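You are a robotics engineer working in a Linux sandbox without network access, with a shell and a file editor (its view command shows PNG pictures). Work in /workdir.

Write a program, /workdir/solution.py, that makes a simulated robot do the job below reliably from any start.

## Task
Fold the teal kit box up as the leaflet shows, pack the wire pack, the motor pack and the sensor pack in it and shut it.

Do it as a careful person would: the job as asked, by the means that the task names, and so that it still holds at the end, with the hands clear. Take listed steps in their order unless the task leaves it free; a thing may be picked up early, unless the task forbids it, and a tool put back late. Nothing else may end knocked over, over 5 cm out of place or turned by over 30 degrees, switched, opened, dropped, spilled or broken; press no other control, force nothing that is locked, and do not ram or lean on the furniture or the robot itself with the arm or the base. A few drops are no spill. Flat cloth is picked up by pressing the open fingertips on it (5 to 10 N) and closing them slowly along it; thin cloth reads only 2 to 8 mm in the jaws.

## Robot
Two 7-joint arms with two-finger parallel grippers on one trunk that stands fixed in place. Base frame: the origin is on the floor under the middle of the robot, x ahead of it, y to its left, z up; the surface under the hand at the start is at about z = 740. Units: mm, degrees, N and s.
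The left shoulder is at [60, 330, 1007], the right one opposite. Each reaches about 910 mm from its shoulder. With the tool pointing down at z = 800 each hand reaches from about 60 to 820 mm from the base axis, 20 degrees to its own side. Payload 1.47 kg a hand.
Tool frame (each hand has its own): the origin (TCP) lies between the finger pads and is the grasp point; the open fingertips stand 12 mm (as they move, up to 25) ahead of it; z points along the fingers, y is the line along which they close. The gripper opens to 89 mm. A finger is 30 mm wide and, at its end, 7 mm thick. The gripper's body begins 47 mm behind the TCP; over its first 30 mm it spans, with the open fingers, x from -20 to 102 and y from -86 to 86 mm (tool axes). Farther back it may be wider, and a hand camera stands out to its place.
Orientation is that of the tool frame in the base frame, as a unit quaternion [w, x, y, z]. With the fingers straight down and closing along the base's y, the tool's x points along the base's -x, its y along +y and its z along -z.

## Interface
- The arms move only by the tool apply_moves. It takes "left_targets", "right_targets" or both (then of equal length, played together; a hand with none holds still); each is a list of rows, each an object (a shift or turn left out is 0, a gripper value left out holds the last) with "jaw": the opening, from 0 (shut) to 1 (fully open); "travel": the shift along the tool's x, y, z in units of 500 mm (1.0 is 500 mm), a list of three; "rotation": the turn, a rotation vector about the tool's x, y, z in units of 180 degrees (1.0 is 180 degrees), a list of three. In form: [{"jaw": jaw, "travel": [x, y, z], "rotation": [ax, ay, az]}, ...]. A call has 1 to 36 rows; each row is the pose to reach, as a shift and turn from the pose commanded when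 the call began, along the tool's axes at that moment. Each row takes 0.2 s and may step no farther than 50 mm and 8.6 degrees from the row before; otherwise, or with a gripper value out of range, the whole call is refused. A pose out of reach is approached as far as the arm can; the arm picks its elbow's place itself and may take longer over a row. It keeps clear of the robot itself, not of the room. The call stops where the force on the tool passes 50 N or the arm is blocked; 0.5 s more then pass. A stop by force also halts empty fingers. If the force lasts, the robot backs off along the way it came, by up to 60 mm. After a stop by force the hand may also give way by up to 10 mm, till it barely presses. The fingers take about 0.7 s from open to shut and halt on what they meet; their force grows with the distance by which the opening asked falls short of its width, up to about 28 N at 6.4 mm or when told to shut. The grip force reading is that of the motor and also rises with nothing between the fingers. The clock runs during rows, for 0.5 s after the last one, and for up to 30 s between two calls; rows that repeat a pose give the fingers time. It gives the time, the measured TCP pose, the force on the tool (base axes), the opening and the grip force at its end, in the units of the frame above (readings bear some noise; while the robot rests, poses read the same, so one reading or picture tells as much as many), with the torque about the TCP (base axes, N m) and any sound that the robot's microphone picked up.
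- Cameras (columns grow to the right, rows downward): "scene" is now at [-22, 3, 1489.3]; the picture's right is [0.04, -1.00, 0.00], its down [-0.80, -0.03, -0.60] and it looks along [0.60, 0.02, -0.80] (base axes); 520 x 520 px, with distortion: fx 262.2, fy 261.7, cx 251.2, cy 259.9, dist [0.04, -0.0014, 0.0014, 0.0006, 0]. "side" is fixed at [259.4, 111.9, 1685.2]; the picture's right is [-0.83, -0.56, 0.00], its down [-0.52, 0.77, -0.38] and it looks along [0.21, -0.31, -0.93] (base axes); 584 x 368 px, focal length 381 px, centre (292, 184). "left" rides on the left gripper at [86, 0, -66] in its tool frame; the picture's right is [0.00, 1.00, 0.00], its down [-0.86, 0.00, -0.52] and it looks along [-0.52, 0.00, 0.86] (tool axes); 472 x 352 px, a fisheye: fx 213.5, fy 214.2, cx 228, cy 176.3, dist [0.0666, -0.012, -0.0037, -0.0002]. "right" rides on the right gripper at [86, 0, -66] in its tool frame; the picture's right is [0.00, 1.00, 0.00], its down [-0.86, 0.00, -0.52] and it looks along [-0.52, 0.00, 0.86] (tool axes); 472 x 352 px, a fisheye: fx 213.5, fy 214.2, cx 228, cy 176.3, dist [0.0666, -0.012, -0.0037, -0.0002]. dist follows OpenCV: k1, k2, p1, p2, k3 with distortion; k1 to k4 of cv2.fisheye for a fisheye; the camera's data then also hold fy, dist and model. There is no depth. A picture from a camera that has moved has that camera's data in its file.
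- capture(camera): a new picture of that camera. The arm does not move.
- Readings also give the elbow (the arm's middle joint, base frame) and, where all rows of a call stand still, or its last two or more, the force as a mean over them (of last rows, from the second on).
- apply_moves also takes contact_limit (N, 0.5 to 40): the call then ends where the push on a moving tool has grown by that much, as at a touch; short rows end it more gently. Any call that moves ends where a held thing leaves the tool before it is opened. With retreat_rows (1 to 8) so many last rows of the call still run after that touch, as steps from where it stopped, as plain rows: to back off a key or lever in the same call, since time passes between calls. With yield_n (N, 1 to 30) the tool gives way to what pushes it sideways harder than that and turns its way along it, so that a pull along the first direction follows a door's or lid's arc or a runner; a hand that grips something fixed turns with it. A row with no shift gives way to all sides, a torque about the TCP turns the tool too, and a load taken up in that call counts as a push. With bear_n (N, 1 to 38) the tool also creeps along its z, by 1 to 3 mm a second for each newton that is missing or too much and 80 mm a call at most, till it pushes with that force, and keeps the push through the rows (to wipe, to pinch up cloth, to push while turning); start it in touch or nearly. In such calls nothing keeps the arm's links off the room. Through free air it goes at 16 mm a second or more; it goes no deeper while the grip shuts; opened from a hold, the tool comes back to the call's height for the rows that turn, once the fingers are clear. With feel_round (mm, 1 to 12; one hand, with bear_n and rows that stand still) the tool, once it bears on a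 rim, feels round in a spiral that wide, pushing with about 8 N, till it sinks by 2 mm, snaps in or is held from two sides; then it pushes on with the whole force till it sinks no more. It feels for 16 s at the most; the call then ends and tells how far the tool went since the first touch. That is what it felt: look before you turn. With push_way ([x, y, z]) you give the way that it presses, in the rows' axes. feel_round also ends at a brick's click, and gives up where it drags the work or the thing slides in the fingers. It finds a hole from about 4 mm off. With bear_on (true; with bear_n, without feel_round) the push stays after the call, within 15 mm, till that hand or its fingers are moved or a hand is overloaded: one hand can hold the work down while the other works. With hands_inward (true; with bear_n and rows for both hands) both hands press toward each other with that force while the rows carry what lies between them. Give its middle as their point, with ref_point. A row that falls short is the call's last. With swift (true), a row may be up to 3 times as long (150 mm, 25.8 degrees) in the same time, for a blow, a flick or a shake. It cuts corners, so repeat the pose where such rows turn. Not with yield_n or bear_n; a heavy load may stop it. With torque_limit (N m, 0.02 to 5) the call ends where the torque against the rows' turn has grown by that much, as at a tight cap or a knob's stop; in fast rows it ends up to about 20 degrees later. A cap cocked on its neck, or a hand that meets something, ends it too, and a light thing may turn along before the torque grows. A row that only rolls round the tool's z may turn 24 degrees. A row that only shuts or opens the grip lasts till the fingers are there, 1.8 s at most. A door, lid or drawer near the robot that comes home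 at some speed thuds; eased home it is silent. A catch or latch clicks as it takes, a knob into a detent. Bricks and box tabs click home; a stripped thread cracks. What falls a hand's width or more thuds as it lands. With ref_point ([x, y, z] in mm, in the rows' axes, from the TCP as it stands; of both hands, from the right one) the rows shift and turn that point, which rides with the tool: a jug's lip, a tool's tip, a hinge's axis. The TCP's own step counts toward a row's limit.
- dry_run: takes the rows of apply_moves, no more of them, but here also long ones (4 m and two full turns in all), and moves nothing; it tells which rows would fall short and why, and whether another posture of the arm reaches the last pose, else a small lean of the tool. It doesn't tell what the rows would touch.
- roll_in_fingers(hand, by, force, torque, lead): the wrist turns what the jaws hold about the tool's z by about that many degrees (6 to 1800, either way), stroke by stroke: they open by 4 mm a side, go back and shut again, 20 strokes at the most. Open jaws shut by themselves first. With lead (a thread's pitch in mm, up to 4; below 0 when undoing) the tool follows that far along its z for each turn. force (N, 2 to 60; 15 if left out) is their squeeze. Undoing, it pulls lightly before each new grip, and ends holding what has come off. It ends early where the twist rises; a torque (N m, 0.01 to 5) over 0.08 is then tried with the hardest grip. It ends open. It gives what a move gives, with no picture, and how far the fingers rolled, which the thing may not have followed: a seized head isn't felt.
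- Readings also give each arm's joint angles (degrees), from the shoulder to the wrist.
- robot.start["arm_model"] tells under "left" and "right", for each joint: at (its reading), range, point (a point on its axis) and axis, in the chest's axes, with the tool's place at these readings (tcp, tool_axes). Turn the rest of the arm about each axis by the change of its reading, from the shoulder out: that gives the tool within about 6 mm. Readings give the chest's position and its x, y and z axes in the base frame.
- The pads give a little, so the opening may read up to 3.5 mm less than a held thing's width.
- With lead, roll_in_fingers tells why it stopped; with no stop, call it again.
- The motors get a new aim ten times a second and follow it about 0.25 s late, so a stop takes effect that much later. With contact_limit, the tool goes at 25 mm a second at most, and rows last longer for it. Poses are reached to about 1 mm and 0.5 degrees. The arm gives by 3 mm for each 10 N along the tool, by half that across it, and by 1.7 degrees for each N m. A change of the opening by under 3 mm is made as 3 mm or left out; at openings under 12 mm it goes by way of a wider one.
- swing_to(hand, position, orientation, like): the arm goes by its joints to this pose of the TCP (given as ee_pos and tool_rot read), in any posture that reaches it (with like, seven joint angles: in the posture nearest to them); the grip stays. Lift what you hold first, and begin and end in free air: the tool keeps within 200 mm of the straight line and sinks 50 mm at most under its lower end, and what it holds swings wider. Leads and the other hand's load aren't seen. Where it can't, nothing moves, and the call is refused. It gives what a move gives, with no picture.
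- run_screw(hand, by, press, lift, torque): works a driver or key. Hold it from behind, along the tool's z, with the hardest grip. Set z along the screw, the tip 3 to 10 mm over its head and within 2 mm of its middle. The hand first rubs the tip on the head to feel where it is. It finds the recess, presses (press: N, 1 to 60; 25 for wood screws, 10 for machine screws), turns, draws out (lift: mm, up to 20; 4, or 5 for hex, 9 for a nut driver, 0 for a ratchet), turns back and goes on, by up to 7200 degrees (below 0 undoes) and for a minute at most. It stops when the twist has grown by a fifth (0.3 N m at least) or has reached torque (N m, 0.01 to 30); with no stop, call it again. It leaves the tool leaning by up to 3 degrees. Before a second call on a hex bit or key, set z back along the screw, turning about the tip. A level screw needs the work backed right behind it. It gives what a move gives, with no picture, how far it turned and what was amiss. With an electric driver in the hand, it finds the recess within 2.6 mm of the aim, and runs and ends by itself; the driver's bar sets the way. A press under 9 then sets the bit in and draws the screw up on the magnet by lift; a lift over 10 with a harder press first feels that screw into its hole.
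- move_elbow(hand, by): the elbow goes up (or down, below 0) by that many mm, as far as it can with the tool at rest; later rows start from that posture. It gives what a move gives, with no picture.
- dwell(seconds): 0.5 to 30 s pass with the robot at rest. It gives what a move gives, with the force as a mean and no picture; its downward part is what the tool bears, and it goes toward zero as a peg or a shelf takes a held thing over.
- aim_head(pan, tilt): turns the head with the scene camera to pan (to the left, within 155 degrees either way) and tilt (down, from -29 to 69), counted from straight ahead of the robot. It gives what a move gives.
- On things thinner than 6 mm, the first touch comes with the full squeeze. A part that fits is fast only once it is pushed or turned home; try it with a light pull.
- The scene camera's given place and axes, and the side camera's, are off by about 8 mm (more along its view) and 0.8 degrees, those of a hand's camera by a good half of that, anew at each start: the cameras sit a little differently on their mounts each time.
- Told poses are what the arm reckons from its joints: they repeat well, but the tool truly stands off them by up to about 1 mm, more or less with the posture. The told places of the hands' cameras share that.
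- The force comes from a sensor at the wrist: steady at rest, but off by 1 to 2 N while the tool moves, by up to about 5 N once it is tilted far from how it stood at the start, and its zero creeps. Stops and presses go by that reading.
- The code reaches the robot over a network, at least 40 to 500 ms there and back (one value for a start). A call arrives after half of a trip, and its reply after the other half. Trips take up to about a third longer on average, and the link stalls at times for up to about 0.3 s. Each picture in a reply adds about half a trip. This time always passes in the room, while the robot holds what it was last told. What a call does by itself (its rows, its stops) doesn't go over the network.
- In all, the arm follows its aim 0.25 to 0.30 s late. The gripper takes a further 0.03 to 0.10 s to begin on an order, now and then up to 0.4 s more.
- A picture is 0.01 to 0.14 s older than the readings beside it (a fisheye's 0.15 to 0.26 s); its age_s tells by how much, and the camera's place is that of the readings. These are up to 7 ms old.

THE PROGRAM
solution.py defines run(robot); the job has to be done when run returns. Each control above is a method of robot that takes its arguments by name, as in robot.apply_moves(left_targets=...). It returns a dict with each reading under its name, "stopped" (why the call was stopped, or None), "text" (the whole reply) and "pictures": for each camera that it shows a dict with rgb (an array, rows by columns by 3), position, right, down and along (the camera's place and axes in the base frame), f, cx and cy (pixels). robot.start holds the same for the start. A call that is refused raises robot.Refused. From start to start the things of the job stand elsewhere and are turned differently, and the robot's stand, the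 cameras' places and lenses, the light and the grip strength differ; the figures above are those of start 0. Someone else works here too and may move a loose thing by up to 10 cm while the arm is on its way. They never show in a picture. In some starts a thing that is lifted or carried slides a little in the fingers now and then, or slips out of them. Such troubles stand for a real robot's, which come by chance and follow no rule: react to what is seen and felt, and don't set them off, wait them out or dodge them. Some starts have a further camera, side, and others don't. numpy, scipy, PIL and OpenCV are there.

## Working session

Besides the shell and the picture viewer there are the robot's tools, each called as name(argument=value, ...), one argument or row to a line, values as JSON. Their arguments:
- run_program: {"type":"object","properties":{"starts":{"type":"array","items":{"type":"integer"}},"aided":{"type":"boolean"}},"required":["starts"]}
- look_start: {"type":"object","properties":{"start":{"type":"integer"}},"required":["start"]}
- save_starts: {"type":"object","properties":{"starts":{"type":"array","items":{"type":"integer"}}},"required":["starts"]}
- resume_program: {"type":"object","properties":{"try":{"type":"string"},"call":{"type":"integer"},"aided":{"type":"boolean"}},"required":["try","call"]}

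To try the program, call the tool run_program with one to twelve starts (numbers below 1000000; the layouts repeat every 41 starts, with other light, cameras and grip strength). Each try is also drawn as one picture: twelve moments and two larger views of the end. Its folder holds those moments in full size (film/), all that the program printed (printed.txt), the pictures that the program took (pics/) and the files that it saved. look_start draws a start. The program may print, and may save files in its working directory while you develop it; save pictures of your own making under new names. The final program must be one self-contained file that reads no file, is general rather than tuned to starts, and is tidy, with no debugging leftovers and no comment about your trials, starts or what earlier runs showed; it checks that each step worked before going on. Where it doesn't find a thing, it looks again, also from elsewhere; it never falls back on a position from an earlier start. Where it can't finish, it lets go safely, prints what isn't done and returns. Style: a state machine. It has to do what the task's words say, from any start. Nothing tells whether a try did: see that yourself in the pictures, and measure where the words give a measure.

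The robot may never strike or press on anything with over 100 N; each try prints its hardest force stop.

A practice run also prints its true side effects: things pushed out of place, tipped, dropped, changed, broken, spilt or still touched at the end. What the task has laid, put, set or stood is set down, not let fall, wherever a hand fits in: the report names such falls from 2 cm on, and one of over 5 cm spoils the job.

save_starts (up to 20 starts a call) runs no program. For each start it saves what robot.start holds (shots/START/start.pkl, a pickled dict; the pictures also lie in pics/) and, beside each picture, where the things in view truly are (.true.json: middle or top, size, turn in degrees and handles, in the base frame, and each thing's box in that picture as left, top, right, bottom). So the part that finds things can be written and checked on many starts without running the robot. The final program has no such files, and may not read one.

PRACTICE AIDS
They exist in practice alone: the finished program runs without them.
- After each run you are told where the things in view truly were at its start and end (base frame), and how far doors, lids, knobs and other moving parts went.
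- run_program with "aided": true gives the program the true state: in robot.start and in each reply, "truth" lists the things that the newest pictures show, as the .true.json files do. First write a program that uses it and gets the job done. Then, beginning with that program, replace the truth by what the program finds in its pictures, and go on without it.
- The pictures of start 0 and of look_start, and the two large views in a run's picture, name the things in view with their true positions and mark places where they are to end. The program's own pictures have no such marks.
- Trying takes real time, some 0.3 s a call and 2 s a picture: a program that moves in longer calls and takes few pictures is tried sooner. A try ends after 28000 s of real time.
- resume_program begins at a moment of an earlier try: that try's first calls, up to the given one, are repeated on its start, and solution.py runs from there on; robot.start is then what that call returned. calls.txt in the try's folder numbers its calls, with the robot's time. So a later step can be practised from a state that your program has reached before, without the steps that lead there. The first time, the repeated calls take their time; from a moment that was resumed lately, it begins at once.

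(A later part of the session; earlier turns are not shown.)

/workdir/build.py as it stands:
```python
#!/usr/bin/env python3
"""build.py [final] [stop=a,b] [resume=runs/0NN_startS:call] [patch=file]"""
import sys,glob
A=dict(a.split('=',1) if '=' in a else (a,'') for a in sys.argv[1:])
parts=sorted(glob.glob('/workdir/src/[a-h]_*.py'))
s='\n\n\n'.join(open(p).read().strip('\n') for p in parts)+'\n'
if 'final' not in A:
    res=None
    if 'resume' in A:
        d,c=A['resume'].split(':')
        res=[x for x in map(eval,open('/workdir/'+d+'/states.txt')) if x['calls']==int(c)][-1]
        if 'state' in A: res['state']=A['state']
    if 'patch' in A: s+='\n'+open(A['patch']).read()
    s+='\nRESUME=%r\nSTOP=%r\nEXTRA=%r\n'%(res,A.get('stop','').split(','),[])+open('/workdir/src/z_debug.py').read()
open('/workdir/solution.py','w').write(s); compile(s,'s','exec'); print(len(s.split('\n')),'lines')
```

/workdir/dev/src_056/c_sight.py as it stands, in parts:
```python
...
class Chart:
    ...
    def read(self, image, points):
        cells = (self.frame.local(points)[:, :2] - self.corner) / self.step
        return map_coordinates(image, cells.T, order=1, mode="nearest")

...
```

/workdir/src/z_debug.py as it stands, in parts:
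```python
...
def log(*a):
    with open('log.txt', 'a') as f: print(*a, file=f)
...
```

resume_program(
  try="051_start102",
  call=34,
  aided=true,
)

```text
start 102: the program ran to its end; ended at 533 s after 304 calls; force stops 0; side effects: none; picture: runs/058_start102/film.png
truly, at the start (base frame, mm): teal kit box middle [487.0, -168.0, 741.0], turned -170.0 degrees; wire pack middle [357.0, 103.0, 749.0], turned 66.0 degrees; teal kit box inside top [487.0, -170.0, 743.0], turned -170.0 degrees; motor pack middle [658.0, 188.0, 751.0], turned 51.0 degrees; sensor pack middle [564.0, 83.0, 749.0], turned -42.0 degrees; teal kit box right side middle [377.0, -187.0, 741.0], turned to -0.0 degrees (shut 90.0, open 0.0); teal kit box right front ear middle [360.0, -91.0, 741.0], turned to -0.0 degrees (shut 90.0, open 0.0); teal kit box right back ear middle [394.0, -283.0, 741.0], turned to 0.0 degrees (shut 90.0, open 0.0); teal kit box front wall middle [470.0, -72.0, 741.0], turned to -0.0 degrees (shut 90.0, open 0.0); teal kit box back wall middle [504.0, -264.0, 741.0], turned to -0.0 degrees (shut 90.0, open 0.0); teal kit box wall top middle [465.0, -44.0, 741.0], turned to -0.0 degrees (shut 90.0, open 0.0); teal kit box inner wall middle [460.0, -16.0, 741.0], turned to -0.0 degrees (shut 90.0, open 0.0); teal kit box left side middle [598.0, -149.0, 741.0], turned to -0.0 degrees (shut 90.0, open 0.0); teal kit box left front ear middle [581.0, -53.0, 741.0], turned to -0.0 degrees (shut 90.0, open 0.0); teal kit box right lid wing middle [421.0, -375.0, 741.0], turned to 0.0 degrees (shut 90.0, open 0.0); teal kit box left back ear middle [614.0, -244.0, 741.0], turned to 0.0 degrees (shut 90.0, open 0.0)
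truly, at the end (base frame, mm): teal kit box middle [489.0, -168.0, 741.0], turned -170.0 degrees; wire pack middle [357.0, 103.0, 749.0], turned 66.0 degrees; teal kit box inside top [489.0, -169.0, 743.0], turned -170.0 degrees; motor pack middle [658.0, 188.0, 751.0], turned 51.0 degrees; sensor pack middle [564.0, 83.0, 749.0], turned -42.0 degrees; teal kit box back wall middle [505.0, -263.0, 742.0], turned to 0.0 degrees (shut 90.0, open 0.0); teal kit box right lid wing middle [422.0, -375.0, 742.0], turned to -0.0 degrees (shut 90.0, open 0.0); teal kit box left side middle [599.0, -148.0, 742.0], turned to 0.0 degrees (shut 90.0, open 0.0); teal kit box left back ear middle [616.0, -244.0, 742.0], turned to 0.0 degrees (shut 90.0, open 0.0); teal kit box lid middle [521.0, -354.0, 742.0], turned to -0.0 degrees (shut 90.0, open 0.0); teal kit box right back ear middle [395.0, -282.0, 742.0], turned to 0.1 degrees (shut 90.0, open 0.0); teal kit box lid flap middle [536.0, -440.0, 741.0], turned to -0.0 degrees (shut 90.0, open 0.0); box leaflet middle [742.0, -213.0, 873.0], turned -89.0 degrees; teal kit box front wall middle [472.0, -72.0, 742.0], turned to -0.0 degrees (shut 90.0, open 0.0); teal kit box left lid wing middle [621.0, -340.0, 742.0], turned to 0.0 degrees (shut 90.0, open 0.0); teal kit box left front ear middle [582.0, -52.0, 742.0], turned to -0.0 degrees (shut 90.0, open 0.0)
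truly, parts that move: teal kit box right side turns from 90 (shut) to 0 (open) degrees: -0 at the start, -0 to -0 on the way, 0 at the end; teal kit box right front ear turns from 90 (shut) to 0 (open) degrees: -0 at the start, -0 to -0 on the way, -0 at the end; teal kit box right back ear turns from 90 (shut) to 0 (open) degrees: 0 at the start, 0 to 0.1 on the way, 0.1 at the end; teal kit box front wall turns from 90 (shut) to 0 (open) degrees: -0 at the start, -0 to -0 on the way, -0 at the end; teal kit box back wall turns from 90 (shut) to 0 (open) degrees: -0 at the start, -0 to -0 on the way, 0 at the end; teal kit box wall top turns from 90 (shut) to 0 (open) degrees: -0 at the start, -0 to -0 on the way, -0 at the end; teal kit box inner wall turns from 90 (shut) to 0 (open) degrees: -0 at the start, -0 to -0 on the way, -0 at the end; teal kit box left side turns from 90 (shut) to 0 (open) degrees: -0 at the start, -0 to -0 on the way, 0 at the end
```

```bash
cd /workdir && grep MARGIN runs/058_start102/log.txt | cut -c1-200
```

```text
  MARGIN near wing left (374, 20, -4) eff0 75( the other arm) free free
  MARGIN near wing left (379, -36, -6) eff0 65( the other arm) free 90( the other arm)
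  MARGIN near wing left (410, -15, -2) eff0 45( the other arm) free 95( the other arm)
  MARGIN near wing left (430, -5, 0) eff0 35( the other arm) free free
  MARGIN near wing left (480, -12, 0) eff0 20( the other arm) free 65( the other arm)
  MARGIN near side left (354, -121, -6) eff0 free free free
  MARGIN near side left (395, -202, -15) eff0 65( the other arm) free free
  MARGIN near side left (389, -56, -14) eff0 free free free
  MARGIN near side left (420, -60, 0) eff0 90( the other arm) free free
  MARGIN near side right (460, -146, 0) eff0 free free free
  MARGIN near side right (365, -52, -3) eff0 free free free
  MARGIN near side right (358, -24, 0) eff0 free free free
  MARGIN near side right (430, 20, 0) eff0 90( the other arm) free free
  MARGIN far side right (410, -30, 0) eff0 free free free
  MARGIN far side right (346, -176, 4) eff0 free free free
  MARGIN far side right (355, -24, 0) eff0 free free free
  MARGIN far wing right (374, 20, -4) eff0 free free free
  MARGIN far wing right (455, -5, 0) eff0 free free free
  MARGIN near wing right (488, -15, 0) eff0 free free free
```

```bash
cd /workdir && ./build.py && python3 - <<'E'
import re,glob
n=0
for d in sorted(glob.glob('runs/04[0-9]_*')+glob.glob('runs/05[0-6]*')):
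    try: log=open(d+'/log.txt').read(); tr={int(l.split()[0][1:]):l for l in open(d+'/trace.txt')}
    except Exception: continue
    n+=1
    for m in re.finditer(r'SETBACK #(\d+) (.*(?:held thing|slipped).*)',log):
        k=int(m[1]); ks=[i for i in sorted(tr) if i<=k][-2:]
        print(d[5:],m[2][:16],' > '.join(' '.join(tr[i].split('|')[0].split()[1:5]) for i in ks))
print(n)
E
```

```text
1858 lines
042_start1 stopped in row 4 fold_sides R(-47 286 4) > fold_sides R(-49 286 67)
042_start1 stopped in row 4 pack L(223 138 68) > pack L(198 118 67)
042_start32 stopped in row 4 fold_sides L(40 271 68) > fold_sides L(118 362 67)
043_start6 stopped in row 1 pack R(210 110 68) > pack R(53 -0 66)
043_start8 the motor pack s pack L(154 359 22) > pack L(153 359 22)
043_start9 stopped in row 1 fold_sides R(134 228 68) > fold_sides R(166 -274 64)
044_start12 stopped in row 7 fold_sides R(-68 260 68) > fold_sides R(-68 275 68)
048_start0 stopped in row 4 fold_sides L(70 239 68) > fold_sides L(147 269 67)
049_start28 stopped in row 4 pack L(120 292 4) > pack L(119 292 67)
049_start73 stopped in row 4 fold_sides L(-148 338 3) > fold_sides L(-149 338 66)
051_start103 stopped in row 3 fold_sides R(58 277 68) > fold_sides R(9 171 67)
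056_start134 stopped in row 7 fold_sides R(100 249 68) > fold_sides R(-1 357 67)
056_start151 stopped in row 6 pack L(-66 294 69) > pack L(-18 81 68)
056_start151 stopped in row 9 pack L(112 295 68) > pack L(51 -1 67)
103
```

```bash
cd /workdir && grep -o "calls': [0-9]*, 'state': '\(check\|fold_wings\)'" runs/056_start151/states.txt; ./L2 056 151 | cut -c1-330
```

```text
calls': 379, 'state': 'fold_wings'
calls': 428, 'state': 'fold_wings'
calls': 451, 'state': 'fold_wings'
calls': 489, 'state': 'fold_wings'
calls': 590, 'state': 'check'
== 056_start151:  survey#0 librate#6 z739.7 err(0.4 0.5 -0.0)  d_sides#33 [NS=90 NBE=-22 NFE=-23] slide (406 -71 -0) [FS=89 FBE=-20 FFE=-21] rn_ears#122 [NS=85 FS=84] [NS=84 FS=88] l_front#172 [WT=84] e_sides#200 [NS=91 FS=91] k_front#218 <click, click> [FW=89] pack#271
  SETBACK #279 there is no room to grip the wire pack
 recover#279 pack#289 pick:wL(620 205) err(1.5 2.0 -16.7) o36.0 pick:wL pick:mL
  SETBACK #324 stopped in row 6 (left hand): the held thing left the tool; the commanded pose is now the measu
 recover#324 pack#334 pick:mR pick:sL
  SETBACK #355 stopped in row 9 (left hand): the held thing left the tool; the commanded pose is now the measu
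 recover#355 pack#365 pick:sR d_wings#379 slide (407 -11 -0) [NWG=79] [NWG=94] [FWG=92] ld_flap#489 [FLAP=64] ise_lid#521 slide (427 -21 -0) [BW=33 LID=0] hut_lid#553 check#590
  look #594 (427 -17 0) err(0.5 -0.5 0.2) ag0.83 LID=89/94.5 FLAP=90/85.1
END 1250s cpu 31s FW=89.4 WT=91.1 IW=88.2 BW=87.7 LID=94.5 FLAP=85.1 NS=89.6 NWG=89.8 NBE=89.5 NFE=89.6 FS=89.6 FWG=89.4 FBE=89.5 FFE=89.6
```

```bash
cd /workdir && ./build.py resume=runs/056_start151:590
```

```text
1858 lines
```

resume_program(
  try="056_start151",
  call=590,
  aided=true,
)

```text
start 151: the program ran to its end; ended at 1251 s after 4 calls; force stops 0; side effects: none; picture: runs/059_start151/film.png
truly, at the start (base frame, mm): teal kit box middle [416.0, -70.0, 741.0], turned 161.0 degrees; wire pack middle [620.0, 204.0, 749.0], turned -147.0 degrees; teal kit box inside top [415.0, -72.0, 743.0], turned 161.0 degrees; motor pack middle [394.0, 189.0, 751.0], turned -105.0 degrees; sensor pack middle [523.0, 220.0, 749.0], turned 54.0 degrees; teal kit box left side middle [521.0, -107.0, 741.0], turned to -0.0 degrees (shut 90.0, open 0.0); teal kit box back wall middle [383.0, -162.0, 741.0], turned to -0.0 degrees (shut 90.0, open 0.0); teal kit box left back ear middle [489.0, -199.0, 741.0], turned to 0.0 degrees (shut 90.0, open 0.0); teal kit box front wall middle [448.0, 21.0, 741.0], turned to -0.0 degrees (shut 90.0, open 0.0); teal kit box left front ear middle [553.0, -15.0, 741.0], turned to -0.0 degrees (shut 90.0, open 0.0); box leaflet middle [688.0, -81.0, 873.0], turned -93.0 degrees; teal kit box wall top middle [457.0, 49.0, 741.0], turned to -0.0 degrees (shut 90.0, open 0.0); teal kit box right side middle [310.0, -33.0, 741.0], turned to -0.0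 degrees (shut 90.0, open 0.0); teal kit box lid middle [353.0, -249.0, 741.0], turned to -0.0 degrees (shut 90.0, open 0.0); teal kit box right back ear middle [278.0, -125.0, 741.0], turned to 0.0 degrees (shut 90.0, open 0.0); teal kit box left lid wing middle [448.0, -285.0, 741.0], turned to 0.0 degrees (shut 90.0, open 0.0)
truly, at the end (base frame, mm): teal kit box middle [426.0, -17.0, 741.0], turned -180.0 degrees; wire pack middle [380.0, -14.0, 752.0], turned 90.0 degrees; teal kit box inside top [426.0, -18.0, 743.0], turned -180.0 degrees; motor pack middle [425.0, -18.0, 754.0], turned -89.0 degrees; sensor pack middle [475.0, -17.0, 752.0], turned 90.0 degrees; teal kit box wall top middle [426.0, 52.0, 792.0], turned to 91.1 degrees (shut 90.0, open 0.0); teal kit box front wall middle [426.0, 55.0, 767.0], turned to 89.4 degrees (shut 90.0, open 0.0); teal kit box inner wall middle [426.0, 48.0, 767.0], turned to 88.2 degrees (shut 90.0, open 0.0); teal kit box lid flap middle [426.0, 44.0, 766.0], turned to 85.1 degrees (shut 90.0, open 0.0); teal kit box lid middle [426.0, -24.0, 790.0], turned to 94.5 degrees (shut 90.0, open 0.0); teal kit box left front ear middle [484.0, 52.0, 767.0], turned to 89.6 degrees (shut 90.0, open 0.0); teal kit box right front ear middle [369.0, 52.0, 767.0], turned to 89.6 degrees (shut 90.0, open 0.0); teal kit box left lid wing middle [509.0, -21.0, 771.0], turned to 89.4 degrees (shut 90.0, open 0.0); teal kit box right lid wing middle [344.0, -21.0, 771.0], turned to 89.8 degrees (shut 90.0, open 0.0); teal kit box left side middle [513.0, -16.0, 767.0], turned to 89.6 degrees (shut 90.0, open 0.0); teal kit box right side middle [340.0, -17.0, 767.0], turned to 89.6 degrees (shut 90.0, open 0.0)
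truly, parts that move: teal kit box left side turns from 90 (shut) to 0 (open) degrees: -0 at the start, -0 to 150.6 on the way, 89.6 at the end; teal kit box back wall turns from 90 (shut) to 0 (open) degrees: -0 at the start, -4.4 to 90.5 on the way, 87.7 at the end; teal kit box left back ear turns from 90 (shut) to 0 (open) degrees: 0 at the start, -43.7 to 145.3 on the way, 89.5 at the end; teal kit box front wall turns from 90 (shut) to 0 (open) degrees: -0 at the start, -0.1 to 90.5 on the way, 89.4 at the end; teal kit box left front ear turns from 90 (shut) to 0 (open) degrees: -0 at the start, -43.8 to 150.9 on the way, 89.6 at the end; teal kit box wall top turns from 90 (shut) to 0 (open) degrees: -0 at the start, -0 to 143.1 on the way, 91.1 at the end; teal kit box right side turns from 90 (shut) to 0 (open) degrees: -0 at the start, -0 to 150.7 on the way, 89.6 at the end; teal kit box lid turns from 90 (shut) to 0 (open) degrees: -0 at the start, -0.1 to 94.5 on the way, 94.5 at the end
The box is folded, packed and shut.
```

```bash
cd /workdir && ./build.py && awk 'length>120' src/[a-h]_*.py
```

```text
1858 lines
```

run_program(
  starts=[187,195,177,185,168,175,198,184,164,173,197,171],
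  aided=true,
)

```text
start 187: the program ran to its end; ended at 1280 s after 566 calls; force stops 0; side effects: none; picture: runs/060_start187/film.png
truly, at the start (base frame, mm): teal kit box middle [457.0, -245.0, 741.0], turned -178.0 degrees; wire pack middle [650.0, 82.0, 749.0], turned -64.0 degrees; teal kit box inside top [457.0, -246.0, 743.0], turned -178.0 degrees; motor pack middle [400.0, 55.0, 751.0], turned 17.0 degrees; sensor pack middle [496.0, 21.0, 749.0], turned 11.0 degrees; box leaflet middle [738.0, -285.0, 873.0], turned -91.0 degrees; teal kit box left side middle [569.0, -242.0, 741.0], turned to -0.0 degrees (shut 90.0, open 0.0); teal kit box left back ear middle [572.0, -338.0, 741.0], turned to 0.0 degrees (shut 90.0, open 0.0); teal kit box back wall middle [460.0, -342.0, 741.0], turned to -0.0 degrees (shut 90.0, open 0.0); teal kit box left front ear middle [566.0, -144.0, 741.0], turned to -0.0 degrees (shut 90.0, open 0.0); teal kit box left lid wing middle [563.0, -434.0, 741.0], turned to 0.0 degrees (shut 90.0, open 0.0); teal kit box front wall middle [454.0, -147.0, 741.0], turned to -0.0 degrees (shut 90.0, open 0.0); teal kit box lid middle [462.0, -434.0, 741.0], turned to -0.0 degrees (shut 90.0, open 0.0); teal kit box wall top middle [454.0, -118.0, 741.0], turned to -0.0 degrees (shut 90.0, open 0.0); teal kit box inner wall middle [453.0, -90.0, 741.0], turned to -0.0 degrees (shut 90.0, open 0.0); teal kit box right side middle [345.0, -248.0, 741.0], turned to -0.0 degrees (shut 90.0, open 0.0)
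truly, at the end (base frame, mm): teal kit box middle [459.0, -3.0, 741.0], turned -179.0 degrees; wire pack middle [414.0, -3.0, 752.0], turned -89.0 degrees; teal kit box inside top [459.0, -5.0, 743.0], turned -179.0 degrees; motor pack middle [460.0, -4.0, 754.0], turned 91.0 degrees; sensor pack middle [510.0, -3.0, 752.0], turned 91.0 degrees; teal kit box wall top middle [458.0, 65.0, 792.0], turned to 91.8 degrees (shut 90.0, open 0.0); teal kit box front wall middle [458.0, 68.0, 767.0], turned to 89.4 degrees (shut 90.0, open 0.0); teal kit box inner wall middle [458.0, 61.0, 767.0], turned to 87.4 degrees (shut 90.0, open 0.0); teal kit box lid flap middle [459.0, 57.0, 767.0], turned to 85.3 degrees (shut 90.0, open 0.0); teal kit box lid middle [459.0, -11.0, 790.0], turned to 94.4 degrees (shut 90.0, open 0.0); teal kit box left front ear middle [516.0, 66.0, 767.0], turned to 89.6 degrees (shut 90.0, open 0.0); teal kit box right front ear middle [401.0, 64.0, 767.0], turned to 89.6 degrees (shut 90.0, open 0.0); teal kit box left lid wing middle [541.0, -7.0, 771.0], turned to 89.4 degrees (shut 90.0, open 0.0); teal kit box right lid wing middle [377.0, -9.0, 771.0], turned to 90.0 degrees (shut 90.0, open 0.0); teal kit box left side middle [546.0, -3.0, 767.0], turned to 89.6 degrees (shut 90.0, open 0.0); teal kit box right side middle [372.0, -4.0, 767.0], turned to 89.6 degrees (shut 90.0, open 0.0)
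truly, parts that move: teal kit box left side turns from 90 (shut) to 0 (open) degrees: -0 at the start, -0 to 147.2 on the way, 89.6 at the end; teal kit box left back ear turns from 90 (shut) to 0 (open) degrees: 0 at the start, -29.5 to 145.1 on the way, 89.5 at the end; teal kit box back wall turns from 90 (shut) to 0 (open) degrees: -0 at the start, -0.4 to 90.5 on the way, 87.6 at the end; teal kit box left front ear turns from 90 (shut) to 0 (open) degrees: -0 at the start, -29.6 to 145.5 on the way, 89.6 at the end; teal kit box left lid wing turns from 90 (shut) to 0 (open) degrees: 0 at the start, 0 to 151.7 on the way, 89.4 at the end; teal kit box front wall turns from 90 (shut) to 0 (open) degrees: -0 at the start, -0.1 to 90.5 on the way, 89.4 at the end; teal kit box lid turns from 90 (shut) to 0 (open) degrees: -0 at the start, -0.2 to 94.4 on the way, 94.4 at the end; teal kit box wall top turns from 90 (shut) to 0 (open) degrees: -0 at the start, -0 to 139.4 on the way, 91.8 at the end
The box is folded, packed and shut.

start 195: the program ran to its end; ended at 1233 s after 542 calls; force stops 0; side effects: none; picture: runs/060_start195/film.png
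truly, at the start (base frame, mm): teal kit box middle [480.0, -242.0, 741.0], turned -179.0 degrees; wire pack middle [390.0, 42.0, 749.0], turned -38.0 degrees; teal kit box inside top [480.0, -243.0, 743.0], turned -179.0 degrees; motor pack middle [526.0, 11.0, 751.0], turned -130.0 degrees; sensor pack middle [680.0, 5.0, 749.0], turned -11.0 degrees; teal kit box right side middle [368.0, -243.0, 741.0], turned to -0.0 degrees (shut 90.0, open 0.0); teal kit box right back ear middle [369.0, -340.0, 741.0], turned to 0.0 degrees (shut 90.0, open 0.0); teal kit box right front ear middle [366.0, -146.0, 741.0], turned to -0.0 degrees (shut 90.0, open 0.0); teal kit box back wall middle [481.0, -339.0, 741.0], turned to -0.0 degrees (shut 90.0, open 0.0); teal kit box front wall middle [478.0, -144.0, 741.0], turned to -0.0 degrees (shut 90.0, open 0.0); door lever middle [872.0, 362.0, 1021.0], turned to -0.0 degrees (shut 0.0, open 40.0); teal kit box wall top middle [478.0, -115.0, 741.0], turned to -0.0 degrees (shut 90.0, open 0.0); teal kit box right lid wing middle [382.0, -436.0, 741.0], turned to 0.0 degrees (shut 90.0, open 0.0); teal kit box inner wall middle [477.0, -87.0, 741.0], turned to -0.0 degrees (shut 90.0, open 0.0); teal kit box lid middle [483.0, -431.0, 741.0], turned to -0.0 degrees (shut 90.0, open 0.0); teal kit box left side middle [592.0, -240.0, 741.0], turned to -0.0 degrees (shut 90.0, open 0.0)
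truly, at the end (base frame, mm): teal kit box middle [464.0, 0.0, 741.0], turned -179.0 degrees; wire pack middle [418.0, 0.0, 752.0], turned -89.0 degrees; teal kit box inside top [464.0, -1.0, 743.0], turned -179.0 degrees; motor pack middle [465.0, 1.0, 754.0], turned -89.0 degrees; sensor pack middle [515.0, 3.0, 752.0], turned 91.0 degrees; teal kit box wall top middle [463.0, 69.0, 792.0], turned to 94.8 degrees (shut 90.0, open 0.0); teal kit box front wall middle [463.0, 72.0, 767.0], turned to 89.5 degrees (shut 90.0, open 0.0); teal kit box inner wall middle [463.0, 65.0, 767.0], turned to 84.4 degrees (shut 90.0, open 0.0); teal kit box lid flap middle [463.0, 61.0, 765.0], turned to 84.5 degrees (shut 90.0, open 0.0); teal kit box lid middle [464.0, -7.0, 789.0], turned to 95.1 degrees (shut 90.0, open 0.0); teal kit box right front ear middle [406.0, 68.0, 767.0], turned to 89.6 degrees (shut 90.0, open 0.0); teal kit box left front ear middle [520.0, 70.0, 767.0], turned to 89.6 degrees (shut 90.0, open 0.0); teal kit box right lid wing middle [382.0, -6.0, 770.0], turned to 89.0 degrees (shut 90.0, open 0.0); teal kit box left lid wing middle [546.0, -3.0, 770.0], turned to 90.0 degrees (shut 90.0, open 0.0); teal kit box right side middle [378.0, -1.0, 767.0], turned to 89.8 degrees (shut 90.0, open 0.0); teal kit box left side middle [551.0, 2.0, 767.0], turned to 89.8 degrees (shut 90.0, open 0.0)
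truly, parts that move: teal kit box right side turns from 90 (shut) to 0 (open) degrees: -0 at the start, -0 to 147.9 on the way, 89.8 at the end; teal kit box right back ear turns from 90 (shut) to 0 (open) degrees: 0 at the start, -33 to 144.1 on the way, 89.5 at the end; teal kit box right front ear turns from 90 (shut) to 0 (open) degrees: -0 at the start, -33.1 to 151.8 on the way, 89.6 at the end; teal kit box back wall turns from 90 (shut) to 0 (open) degrees: -0 at the start, -4.8 to 90.5 on the way, 87.7 at the end; teal kit box front wall turns from 90 (shut) to 0 (open) degrees: -0 at the start, -0.1 to 90.5 on the way, 89.5 at the end; door lever turns from 0 (shut) to 40 (open) degrees: -0 at the start, -0 to -0 on the way, -0 at the end; teal kit box wall top turns from 90 (shut) to 0 (open) degrees: -0 at the start, -0 to 142.5 on the way, 94.8 at the end; teal kit box right lid wing turns from 90 (shut) to 0 (open) degrees: 0 at the start, 0 to 151.3 on the way, 89 at the end
The box is folded, packed and shut.

start 177: the program ran to its end; ended at 1070 s after 545 calls; force stops 0; side effects: none; picture: runs/060_start177/film.png
truly, at the start (base frame, mm): teal kit box middle [350.0, -269.0, 741.0], turned 174.0 degrees; wire pack middle [269.0, -21.0, 749.0], turned 84.0 degrees; teal kit box inside top [349.0, -271.0, 743.0], turned 174.0 degrees; motor pack middle [563.0, 5.0, 751.0], turned -145.0 degrees; sensor pack middle [379.0, 66.0, 749.0], turned 74.0 degrees; ceiling light key middle [739.0, -50.0, 1100.0], slid to -0.0 (shut 0.0, open 2.0); teal kit box inner wall middle [367.0, -116.0, 741.0], turned to -0.0 degrees (shut 90.0, open 0.0); box leaflet middle [639.0, -297.0, 873.0], turned -93.0 degrees; teal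 kit box left side middle [461.0, -282.0, 741.0], turned to -0.0 degrees (shut 90.0, open 0.0); teal kit box wall top middle [364.0, -144.0, 741.0], turned to -0.0 degrees (shut 90.0, open 0.0); teal kit box left front ear middle [472.0, -185.0, 741.0], turned to -0.0 degrees (shut 90.0, open 0.0); teal kit box front wall middle [361.0, -173.0, 741.0], turned to -0.0 degrees (shut 90.0, open 0.0); teal kit box left back ear middle [450.0, -378.0, 741.0], turned to 0.0 degrees (shut 90.0, open 0.0); teal kit box back wall middle [339.0, -366.0, 741.0], turned to -0.0 degrees (shut 90.0, open 0.0); teal kit box right side middle [238.0, -257.0, 741.0], turned to -0.0 degrees (shut 90.0, open 0.0); teal kit box right front ear middle [249.0, -160.0, 741.0], turned to -0.0 degrees (shut 90.0, open 0.0)
truly, at the end (base frame, mm): teal kit box middle [402.0, -86.0, 741.0], turned 179.0 degrees; wire pack middle [356.0, -85.0, 752.0], turned 89.0 degrees; teal kit box inside top [402.0, -88.0, 743.0], turned 179.0 degrees; motor pack middle [403.0, -88.0, 754.0], turned 89.0 degrees; sensor pack middle [455.0, -86.0, 752.0], turned 90.0 degrees; teal kit box wall top middle [403.0, -18.0, 792.0], turned to 91.3 degrees (shut 90.0, open 0.0); teal kit box front wall middle [403.0, -15.0, 767.0], turned to 89.4 degrees (shut 90.0, open 0.0); teal kit box inner wall middle [403.0, -22.0, 767.0], turned to 87.9 degrees (shut 90.0, open 0.0); teal kit box lid flap middle [403.0, -26.0, 765.0], turned to 84.6 degrees (shut 90.0, open 0.0); teal kit box lid middle [402.0, -93.0, 789.0], turned to 95.0 degrees (shut 90.0, open 0.0); teal kit box right front ear middle [345.0, -17.0, 767.0], turned to 89.6 degrees (shut 90.0, open 0.0); teal kit box left front ear middle [460.0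, -19.0, 767.0], turned to 89.6 degrees (shut 90.0, open 0.0); teal kit box right lid wing middle [319.0, -90.0, 770.0], turned to 88.5 degrees (shut 90.0, open 0.0); teal kit box left lid wing middle [484.0, -92.0, 770.0], turned to 89.4 degrees (shut 90.0, open 0.0); teal kit box right side middle [315.0, -85.0, 767.0], turned to 89.7 degrees (shut 90.0, open 0.0); teal kit box left side middle [488.0, -88.0, 767.0], turned to 89.7 degrees (shut 90.0, open 0.0)
truly, parts that move: ceiling light key slides from 0 (shut) to 2 (open) mm: -0 at the start, -0 to -0 on the way, -0 at the end; teal kit box inner wall turns from 90 (shut) to 0 (open) degrees: -0 at the start, -0 to 109.6 on the way, 87.9 at the end; teal kit box left side turns from 90 (shut) to 0 (open) degrees: -0 at the start, -0 to 151.4 on the way, 89.7 at the end; teal kit box wall top turns from 90 (shut) to 0 (open) degrees: -0 at the start, -0 to 142.1 on the way, 91.3 at the end; teal kit box left front ear turns from 90 (shut) to 0 (open) degrees: -0 at the start, -46.9 to 144.1 on the way, 89.6 at the end; teal kit box front wall turns from 90 (shut) to 0 (open) degrees: -0 at the start, -0.1 to 90.7 on the way, 89.4 at the end; teal kit box left back ear turns from 90 (shut) to 0 (open) degrees: 0 at the start, -46.8 to 145.5 on the way, 89.5 at the end; teal kit box back wall turns from 90 (shut) to 0 (open) degrees: -0 at the start, -0.3 to 90.5 on the way, 87.7 at the end
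The box is folded, packed and shut.

start 185: the program ran to its end; ended at 1120 s after 526 calls; force stops 0; side effects: none; picture: runs/060_start185/film.png
truly, at the start (base frame, mm): teal kit box middle [377.0, -262.0, 741.0], turned -157.0 degrees; wire pack middle [336.0, 66.0, 749.0], turned -146.0 degrees; teal kit box inside top [378.0, -264.0, 743.0], turned -157.0 degrees; motor pack middle [455.0, 6.0, 751.0], turned 161.0 degrees; sensor pack middle [631.0, 22.0, 749.0], turned -63.0 degrees; ceiling light key middle [789.0, -50.0, 1100.0], slid to -0.0 (shut 0.0, open 2.0); teal kit box back wall middle [415.0, -352.0, 741.0], turned to -0.0 degrees (shut 90.0, open 0.0); teal kit box left front ear middle [443.0, -129.0, 741.0], turned to -0.0 degrees (shut 90.0, open 0.0); teal kit box lid middle [450.0, -437.0, 741.0], turned to -0.0 degrees (shut 90.0, open 0.0); teal kit box right back ear middle [311.0, -394.0, 741.0], turned to 0.0 degrees (shut 90.0, open 0.0); teal kit box right lid wing middle [358.0, -478.0, 741.0], turned to 0.0 degrees (shut 90.0, open 0.0); teal kit box left back ear middle [518.0, -308.0, 741.0], turned to 0.0 degrees (shut 90.0, open 0.0); teal kit box right side middle [274.0, -305.0, 741.0], turned to -0.0 degrees (shut 90.0, open 0.0); teal kit box left lid wing middle [545.0, -401.0, 741.0], turned to 0.0 degrees (shut 90.0, open 0.0); teal kit box inner wall middle [318.0, -119.0, 741.0], turned to -0.0 degrees (shut 90.0, open 0.0); teal kit box left side middle [481.0, -219.0, 741.0], turned to -0.0 degrees (shut 90.0, open 0.0)
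truly, at the end (base frame, mm): teal kit box middle [413.0, -2.0, 741.0], turned -180.0 degrees; wire pack middle [365.0, -4.0, 752.0], turned -90.0 degrees; teal kit box inside top [413.0, -4.0, 743.0], turned -180.0 degrees; motor pack middle [410.0, -2.0, 754.0], turned 91.0 degrees; sensor pack middle [460.0, -3.0, 752.0], turned -89.0 degrees; teal kit box wall top middle [413.0, 66.0, 792.0], turned to 93.8 degrees (shut 90.0, open 0.0); teal kit box front wall middle [413.0, 69.0, 767.0], turned to 89.5 degrees (shut 90.0, open 0.0); teal kit box inner wall middle [413.0, 62.0, 767.0], turned to 85.4 degrees (shut 90.0, open 0.0); teal kit box lid flap middle [413.0, 58.0, 766.0], turned to 85.0 degrees (shut 90.0, open 0.0); teal kit box lid middle [413.0, -9.0, 790.0], turned to 94.7 degrees (shut 90.0, open 0.0); teal kit box right front ear middle [356.0, 66.0, 767.0], turned to 89.6 degrees (shut 90.0, open 0.0); teal kit box left front ear middle [471.0, 66.0, 767.0], turned to 89.6 degrees (shut 90.0, open 0.0); teal kit box right lid wing middle [331.0, -7.0, 770.0], turned to 88.6 degrees (shut 90.0, open 0.0); teal kit box right side middle [327.0, -2.0, 767.0], turned to 89.7 degrees (shut 90.0, open 0.0); teal kit box left lid wing middle [496.0, -7.0, 770.0], turned to 88.9 degrees (shut 90.0, open 0.0); teal kit box left side middle [500.0, -2.0, 767.0], turned to 89.7 degrees (shut 90.0, open 0.0)
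truly, parts that move: ceiling light key slides from 0 (shut) to 2 (open) mm: -0 at the start, -0 to -0 on the way, -0 at the end; teal kit box back wall turns from 90 (shut) to 0 (open) degrees: -0 at the start, -0.4 to 90.5 on the way, 87.7 at the end; teal kit box left front ear turns from 90 (shut) to 0 (open) degrees: -0 at the start, -60.9 to 145.3 on the way, 89.6 at the end; teal kit box lid turns from 90 (shut) to 0 (open) degrees: -0 at the start, -0.1 to 94.7 on the way, 94.7 at the end; teal kit box right back ear turns from 90 (shut) to 0 (open) degrees: 0 at the start, -32.1 to 144.6 on the way, 89.5 at the end; teal kit box right lid wing turns from 90 (shut) to 0 (open) degrees: 0 at the start, 0 to 150.7 on the way, 88.6 at the end; teal kit box left back ear turns from 90 (shut) to 0 (open) degrees: 0 at the start, -60.9 to 145.1 on the way, 89.5 at the end; teal kit box right side turns from 90 (shut) to 0 (open) degrees: -0 at the start, -0 to 147.7 on the way, 89.7 at the end
The box is folded, packed and shut.

start 168: the program ran to its end; ended at 1072 s after 495 calls; force stops 0; side effects: none; picture: runs/060_start168/film.png
truly, at the start (base frame, mm): teal kit box middle [429.0, -30.0, 741.0], turned -174.0 degrees; wire pack middle [366.0, 233.0, 749.0], turned 128.0 degrees; teal kit box inside top [429.0, -31.0, 743.0], turned -174.0 degrees; motor pack middle [526.0, 251.0, 751.0], turned -37.0 degrees; sensor pack middle [625.0, 259.0, 749.0], turned 125.0 degrees; teal kit box back wall middle [439.0, -126.0, 741.0], turned to -0.0 degrees (shut 90.0, open 0.0); box leaflet middle [687.0, -130.0, 873.0], turned -91.0 degrees; teal kit box left back ear middle [551.0, -114.0, 741.0], turned to 0.0 degrees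 (shut 90.0, open 0.0); teal kit box left side middle [540.0, -17.0, 741.0], turned to -0.0 degrees (shut 90.0, open 0.0); teal kit box lid middle [449.0, -218.0, 741.0], turned to -0.0 degrees (shut 90.0, open 0.0); teal kit box right back ear middle [328.0, -138.0, 741.0], turned to 0.0 degrees (shut 90.0, open 0.0); teal kit box right side middle [317.0, -42.0, 741.0], turned to -0.0 degrees (shut 90.0, open 0.0); teal kit box front wall middle [418.0, 67.0, 741.0], turned to -0.0 degrees (shut 90.0, open 0.0); teal kit box left lid wing middle [550.0, -210.0, 741.0], turned to 0.0 degrees (shut 90.0, open 0.0); teal kit box left front ear middle [530.0, 79.0, 741.0], turned to -0.0 degrees (shut 90.0, open 0.0); teal kit box wall top middle [415.0, 96.0, 741.0], turned to -0.0 degrees (shut 90.0, open 0.0)
truly, at the end (base frame, mm): teal kit box middle [431.0, 0.0, 741.0], turned 180.0 degrees; wire pack middle [385.0, 1.0, 752.0], turned 90.0 degrees; teal kit box inside top [431.0, -1.0, 743.0], turned 180.0 degrees; motor pack middle [429.0, 2.0, 754.0], turned -90.0 degrees; sensor pack middle [479.0, 2.0, 752.0], turned 90.0 degrees; teal kit box wall top middle [431.0, 69.0, 792.0], turned to 90.8 degrees (shut 90.0, open 0.0); teal kit box front wall middle [431.0, 72.0, 767.0], turned to 89.4 degrees (shut 90.0, open 0.0); teal kit box lid flap middle [431.0, 61.0, 768.0], turned to 85.9 degrees (shut 90.0, open 0.0); teal kit box inner wall middle [431.0, 65.0, 767.0], turned to 88.4 degrees (shut 90.0, open 0.0); teal kit box lid middle [431.0, -7.0, 791.0], turned to 93.8 degrees (shut 90.0, open 0.0); teal kit box left front ear middle [489.0, 69.0, 767.0], turned to 89.6 degrees (shut 90.0, open 0.0); teal kit box right front ear middle [374.0,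 69.0, 767.0], turned to 89.6 degrees (shut 90.0, open 0.0); teal kit box left lid wing middle [513.0, -4.0, 771.0], turned to 88.5 degrees (shut 90.0, open 0.0); teal kit box right lid wing middle [349.0, -4.0, 771.0], turned to 89.1 degrees (shut 90.0, open 0.0); teal kit box left side middle [518.0, 0.0, 767.0], turned to 89.5 degrees (shut 90.0, open 0.0); teal kit box right side middle [344.0, 1.0, 767.0], turned to 89.5 degrees (shut 90.0, open 0.0)
truly, parts that move: teal kit box back wall turns from 90 (shut) to 0 (open) degrees: -0 at the start, -3.9 to 90.5 on the way, 87.6 at the end; teal kit box left back ear turns from 90 (shut) to 0 (open) degrees: 0 at the start, -51.1 to 144.3 on the way, 89.4 at the end; teal kit box left side turns from 90 (shut) to 0 (open) degrees: -0 at the start, -0 to 152.6 on the way, 89.5 at the end; teal kit box lid turns from 90 (shut) to 0 (open) degrees: -0 at the start, -0.2 to 93.8 on the way, 93.8 at the end; teal kit box right back ear turns from 90 (shut) to 0 (open) degrees: 0 at the start, -27.9 to 145.2 on the way, 89.4 at the end; teal kit box right side turns from 90 (shut) to 0 (open) degrees: -0 at the start, -0 to 146.7 on the way, 89.5 at the end; teal kit box front wall turns from 90 (shut) to 0 (open) degrees: -0 at the start, -0.1 to 90.5 on the way, 89.4 at the end; teal kit box left lid wing turns from 90 (shut) to 0 (open) degrees: 0 at the start, 0 to 149.5 on the way, 88.5 at the end
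The box is folded, packed and shut.

start 175: the program ran to its end; ended at 1197 s after 568 calls; force stops 0; side effects: none; picture: runs/060_start175/film.png
truly, at the start (base frame, mm): teal kit box middle [380.0, -181.0, 741.0], turned -179.0 degrees; wire pack middle [353.0, 98.0, 749.0], turned -83.0 degrees; teal kit box inside top [380.0, -182.0, 743.0], turned -179.0 degrees; motor pack middle [432.0, 79.0, 751.0], turned 48.0 degrees; sensor pack middle [587.0, 146.0, 749.0], turned -26.0 degrees; box leaflet middle [631.0, -239.0, 873.0], turned -93.0 degrees; teal kit box left side middle [492.0, -178.0, 741.0], turned to -0.0 degrees (shut 90.0, open 0.0); teal kit box left front ear middle [490.0, -80.0, 741.0], turned to -0.0 degrees (shut 90.0, open 0.0); teal kit box front wall middle [378.0, -83.0, 741.0], turned to -0.0 degrees (shut 90.0, open 0.0); ceiling light key middle [739.0, 50.0, 1100.0], slid to -0.0 (shut 0.0, open 2.0); teal kit box wall top middle [377.0, -54.0, 741.0], turned to -0.0 degrees (shut 90.0, open 0.0); teal kit box left back ear middle [495.0, -275.0, 741.0], turned to 0.0 degrees (shut 90.0, open 0.0); teal kit box back wall middle [383.0, -278.0, 741.0], turned to -0.0 degrees (shut 90.0, open 0.0); teal kit box inner wall middle [376.0, -26.0, 741.0], turned to -0.0 degrees (shut 90.0, open 0.0); teal kit box right side middle [268.0, -183.0, 741.0], turned to -0.0 degrees (shut 90.0, open 0.0); teal kit box right front ear middle [266.0, -86.0, 741.0], turned to -0.0 degrees (shut 90.0, open 0.0)
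truly, at the end (base frame, mm): teal kit box middle [418.0, -37.0, 741.0], turned 180.0 degrees; wire pack middle [373.0, -37.0, 752.0], turned -90.0 degrees; teal kit box inside top [418.0, -38.0, 743.0], turned 180.0 degrees; motor pack middle [422.0, -36.0, 754.0], turned 89.0 degrees; sensor pack middle [471.0, -37.0, 752.0], turned -90.0 degrees; teal kit box wall top middle [419.0, 32.0, 793.0], turned to 86.3 degrees (shut 90.0, open 0.0); teal kit box front wall middle [419.0, 35.0, 767.0], turned to 89.5 degrees (shut 90.0, open 0.0); teal kit box inner wall middle [419.0, 28.0, 768.0], turned to 93.0 degrees (shut 90.0, open 0.0); teal kit box lid flap middle [419.0, 23.0, 766.0], turned to 85.0 degrees (shut 90.0, open 0.0); teal kit box lid middle [418.0, -44.0, 790.0], turned to 94.7 degrees (shut 90.0, open 0.0); teal kit box right front ear middle [361.0, 32.0, 767.0], turned to 89.6 degrees (shut 90.0, open 0.0); teal kit box left front ear middle [476.0, 31.0, 767.0], turned to 89.6 degrees (shut 90.0, open 0.0); teal kit box left lid wing middle [500.0, -42.0, 770.0], turned to 89.9 degrees (shut 90.0, open 0.0); teal kit box right lid wing middle [336.0, -41.0, 770.0], turned to 89.6 degrees (shut 90.0, open 0.0); teal kit box right side middle [332.0, -36.0, 767.0], turned to 89.7 degrees (shut 90.0, open 0.0); teal kit box left side middle [505.0, -37.0, 767.0], turned to 89.7 degrees (shut 90.0, open 0.0)
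truly, parts that move: teal kit box left side turns from 90 (shut) to 0 (open) degrees: -0 at the start, -0 to 149.9 on the way, 89.7 at the end; teal kit box left front ear turns from 90 (shut) to 0 (open) degrees: -0 at the start, -41.1 to 144.9 on the way, 89.6 at the end; teal kit box front wall turns from 90 (shut) to 0 (open) degrees: -0 at the start, -0.1 to 90.6 on the way, 89.5 at the end; ceiling light key slides from 0 (shut) to 2 (open) mm: -0 at the start, -0 to -0 on the way, -0 at the end; teal kit box wall top turns from 90 (shut) to 0 (open) degrees: -0 at the start, -0 to 145.5 on the way, 86.3 at the end; teal kit box left back ear turns from 90 (shut) to 0 (open) degrees: 0 at the start, -41 to 145.3 on the way, 89.6 at the end; teal kit box back wall turns from 90 (shut) to 0 (open) degrees: -0 at the start, -0.3 to 90.5 on the way, 87.7 at the end; teal kit box inner wall turns from 90 (shut) to 0 (open) degrees: -0 at the start, -0 to 109.5 on the way, 93 at the end
Setback in fold_wings: there is no room beside the panel
The box is folded, packed and shut.

start 198: the program ran to its end; ended at 1143 s after 569 calls; force stops 0; side effects: none; picture: runs/060_start198/film.png
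truly, at the start (base frame, mm): teal kit box middle [411.0, -163.0, 741.0], turned -179.0 degrees; wire pack middle [402.0, 91.0, 749.0], turned 172.0 degrees; teal kit box inside top [411.0, -164.0, 743.0], turned -179.0 degrees; motor pack middle [512.0, 66.0, 751.0], turned 158.0 degrees; sensor pack middle [593.0, -17.0, 749.0], turned -18.0 degrees; teal kit box left side middle [523.0, -161.0, 741.0], turned to -0.0 degrees (shut 90.0, open 0.0); teal kit box left back ear middle [524.0, -258.0, 741.0], turned to 0.0 degrees (shut 90.0, open 0.0); teal kit box back wall middle [412.0, -260.0, 741.0], turned to -0.0 degrees (shut 90.0, open 0.0); teal kit box left front ear middle [522.0, -64.0, 741.0], turned to -0.0 degrees (shut 90.0, open 0.0); teal kit box front wall middle [410.0, -65.0, 741.0], turned to -0.0 degrees (shut 90.0, open 0.0); box leaflet middle [679.0, -327.0, 873.0], turned -91.0 degrees; teal kit box left lid wing middle [515.0, -353.0, 741.0], turned to 0.0 degrees (shut 90.0, open 0.0); teal kit box lid middle [414.0, -352.0, 741.0], turned to -0.0 degrees (shut 90.0, open 0.0); teal kit box wall top middle [409.0, -36.0, 741.0], turned to -0.0 degrees (shut 90.0, open 0.0); teal kit box inner wall middle [409.0, -8.0, 741.0], turned to -0.0 degrees (shut 90.0, open 0.0); teal kit box right side middle [299.0, -164.0, 741.0], turned to -0.0 degrees (shut 90.0, open 0.0)
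truly, at the end (base frame, mm): teal kit box middle [412.0, -1.0, 741.0], turned -180.0 degrees; wire pack middle [366.0, 0.0, 752.0], turned 91.0 degrees; teal kit box inside top [412.0, -3.0, 743.0], turned -180.0 degrees; motor pack middle [411.0, -2.0, 754.0], turned 90.0 degrees; sensor pack middle [462.0, -1.0, 752.0], turned -90.0 degrees; teal kit box wall top middle [412.0, 68.0, 792.0], turned to 94.9 degrees (shut 90.0, open 0.0); teal kit box front wall middle [412.0, 71.0, 767.0], turned to 89.5 degrees (shut 90.0, open 0.0); teal kit box inner wall middle [412.0, 64.0, 767.0], turned to 84.3 degrees (shut 90.0, open 0.0); teal kit box lid flap middle [412.0, 59.0, 766.0], turned to 84.9 degrees (shut 90.0, open 0.0); teal kit box lid middle [412.0, -8.0, 790.0], turned to 94.7 degrees (shut 90.0, open 0.0); teal kit box left front ear middle [469.0, 68.0, 767.0], turned to 89.6 degrees (shut 90.0, open 0.0); teal kit box right front ear middle [355.0, 67.0, 767.0], turned to 89.6 degrees (shut 90.0, open 0.0); teal kit box left lid wing middle [495.0, -5.0, 770.0], turned to 88.0 degrees (shut 90.0, open 0.0); teal kit box left side middle [499.0, 0.0, 767.0], turned to 89.8 degrees (shut 90.0, open 0.0); teal kit box right side middle [326.0, -2.0, 767.0], turned to 89.8 degrees (shut 90.0, open 0.0); teal kit box back wall middle [413.0, -74.0, 767.0], turned to 87.7 degrees (shut 90.0, open 0.0)
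truly, parts that move: teal kit box left side turns from 90 (shut) to 0 (open) degrees: -0 at the start, -0 to 152.2 on the way, 89.8 at the end; teal kit box left back ear turns from 90 (shut) to 0 (open) degrees: 0 at the start, -49.8 to 146 on the way, 89.5 at the end; teal kit box back wall turns from 90 (shut) to 0 (open) degrees: -0 at the start, -0.3 to 90.5 on the way, 87.7 at the end; teal kit box left front ear turns from 90 (shut) to 0 (open) degrees: -0 at the start, -49.8 to 146.9 on the way, 89.6 at the end; teal kit box front wall turns from 90 (shut) to 0 (open) degrees: -0 at the start, -0.1 to 90.5 on the way, 89.5 at the end; teal kit box left lid wing turns from 90 (shut) to 0 (open) degrees: 0 at the start, 0 to 149.8 on the way, 88 at the end; teal kit box lid turns from 90 (shut) to 0 (open) degrees: -0 at the start, -0.2 to 94.7 on the way, 94.7 at the end; teal kit box wall top turns from 90 (shut) to 0 (open) degrees: -0 at the start, -0 to 141.1 on the way, 94.9 at the end
Setback in fold_sides: stopped in row 10 (right hand): the arm was blocked (hand on something outside); the commanded pose is now the measured one
The box is folded, packed and shut.

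start 184: the program ran to its end; ended at 1121 s after 539 calls; force stops 0; side effects: none; picture: runs/060_start184/film.png
truly, at the start (base frame, mm): teal kit box middle [487.0, -168.0, 741.0], turned -170.0 degrees; wire pack middle [357.0, 103.0, 749.0], turned 66.0 degrees; teal kit box inside top [487.0, -170.0, 743.0], turned -170.0 degrees; motor pack middle [658.0, 188.0, 751.0], turned 51.0 degrees; sensor pack middle [564.0, 83.0, 749.0], turned -42.0 degrees; teal kit box right back ear middle [394.0, -283.0, 741.0], turned to 0.0 degrees (shut 90.0, open 0.0); teal kit box right side middle [377.0, -187.0, 741.0], turned to -0.0 degrees (shut 90.0, open 0.0); teal kit box inner wall middle [460.0, -16.0, 741.0], turned to -0.0 degrees (shut 90.0, open 0.0); teal kit box back wall middle [504.0, -264.0, 741.0], turned to -0.0 degrees (shut 90.0, open 0.0); teal kit box wall top middle [465.0, -44.0, 741.0], turned to -0.0 degrees (shut 90.0, open 0.0); teal kit box right lid wing middle [421.0, -375.0, 741.0], turned to 0.0 degrees (shut 90.0, open 0.0); teal kit box right front ear middle [360.0, -91.0, 741.0], turned to -0.0 degrees (shut 90.0, open 0.0); teal kit box lid middle [520.0, -354.0, 741.0], turned to -0.0 degrees (shut 90.0, open 0.0); teal kit box front wall middle [470.0, -72.0, 741.0], turned to -0.0 degrees (shut 90.0, open 0.0); teal kit box left front ear middle [581.0, -53.0, 741.0], turned to -0.0 degrees (shut 90.0, open 0.0); teal kit box left back ear middle [614.0, -244.0, 741.0], turned to 0.0 degrees (shut 90.0, open 0.0)
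truly, at the end (base frame, mm): teal kit box middle [488.0, -6.0, 741.0], turned -180.0 degrees; wire pack middle [442.0, -6.0, 752.0], turned -90.0 degrees; teal kit box inside top [488.0, -7.0, 743.0], turned -180.0 degrees; sensor pack middle [540.0, -5.0, 752.0], turned -90.0 degrees; teal kit box wall top middle [488.0, 63.0, 793.0], turned to 84.9 degrees (shut 90.0, open 0.0); teal kit box inner wall middle [488.0, 59.0, 768.0], turned to 94.4 degrees (shut 90.0, open 0.0); teal kit box front wall middle [488.0, 66.0, 767.0], turned to 89.5 degrees (shut 90.0, open 0.0); teal kit box lid flap middle [488.0, 55.0, 766.0], turned to 85.2 degrees (shut 90.0, open 0.0); teal kit box lid middle [488.0, -13.0, 790.0], turned to 94.5 degrees (shut 90.0, open 0.0); teal kit box right front ear middle [431.0, 63.0, 767.0], turned to 89.6 degrees (shut 90.0, open 0.0); teal kit box left front ear middle [546.0, 63.0, 767.0], turned to 89.6 degrees (shut 90.0, open 0.0); teal kit box right lid wing middle [406.0, -10.0, 771.0], turned to 89.5 degrees (shut 90.0, open 0.0); teal kit box left lid wing middle [570.0, -10.0, 771.0], turned to 89.7 degrees (shut 90.0, open 0.0); teal kit box right side middle [402.0, -6.0, 767.0], turned to 89.7 degrees (shut 90.0, open 0.0); teal kit box left side middle [575.0, -6.0, 767.0], turned to 89.7 degrees (shut 90.0, open 0.0); teal kit box back wall middle [488.0, -78.0, 767.0], turned to 87.7 degrees (shut 90.0, open 0.0)
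truly, parts that move: teal kit box right back ear turns from 90 (shut) to 0 (open) degrees: 0 at the start, -31.2 to 143.8 on the way, 89.6 at the end; teal kit box right side turns from 90 (shut) to 0 (open) degrees: -0 at the start, -0 to 147.5 on the way, 89.7 at the end; teal kit box inner wall turns from 90 (shut) to 0 (open) degrees: -0 at the start, -0 to 109.8 on the way, 94.4 at the end; teal kit box back wall turns from 90 (shut) to 0 (open) degrees: -0 at the start, -0.3 to 90.5 on the way, 87.7 at the end; teal kit box wall top turns from 90 (shut) to 0 (open) degrees: -0 at the start, -0 to 141.1 on the way, 84.9 at the end; teal kit box right lid wing turns from 90 (shut) to 0 (open) degrees: 0 at the start, 0 to 151.6 on the way, 89.5 at the end; teal kit box right front ear turns from 90 (shut) to 0 (open) degrees: -0 at the start, -31.3 to 145.1 on the way, 89.6 at the end; teal kit box lid turns from 90 (shut) to 0 (open) degrees: -0 at the start, -0.6 to 94.5 on the way, 94.5 at the end
Setback in fold_wings: there is no room beside the panel
The box is folded, packed and shut.

start 164: the program ran to its end; ended at 1150 s after 544 calls; force stops 0; side effects: none; picture: runs/060_start164/film.png
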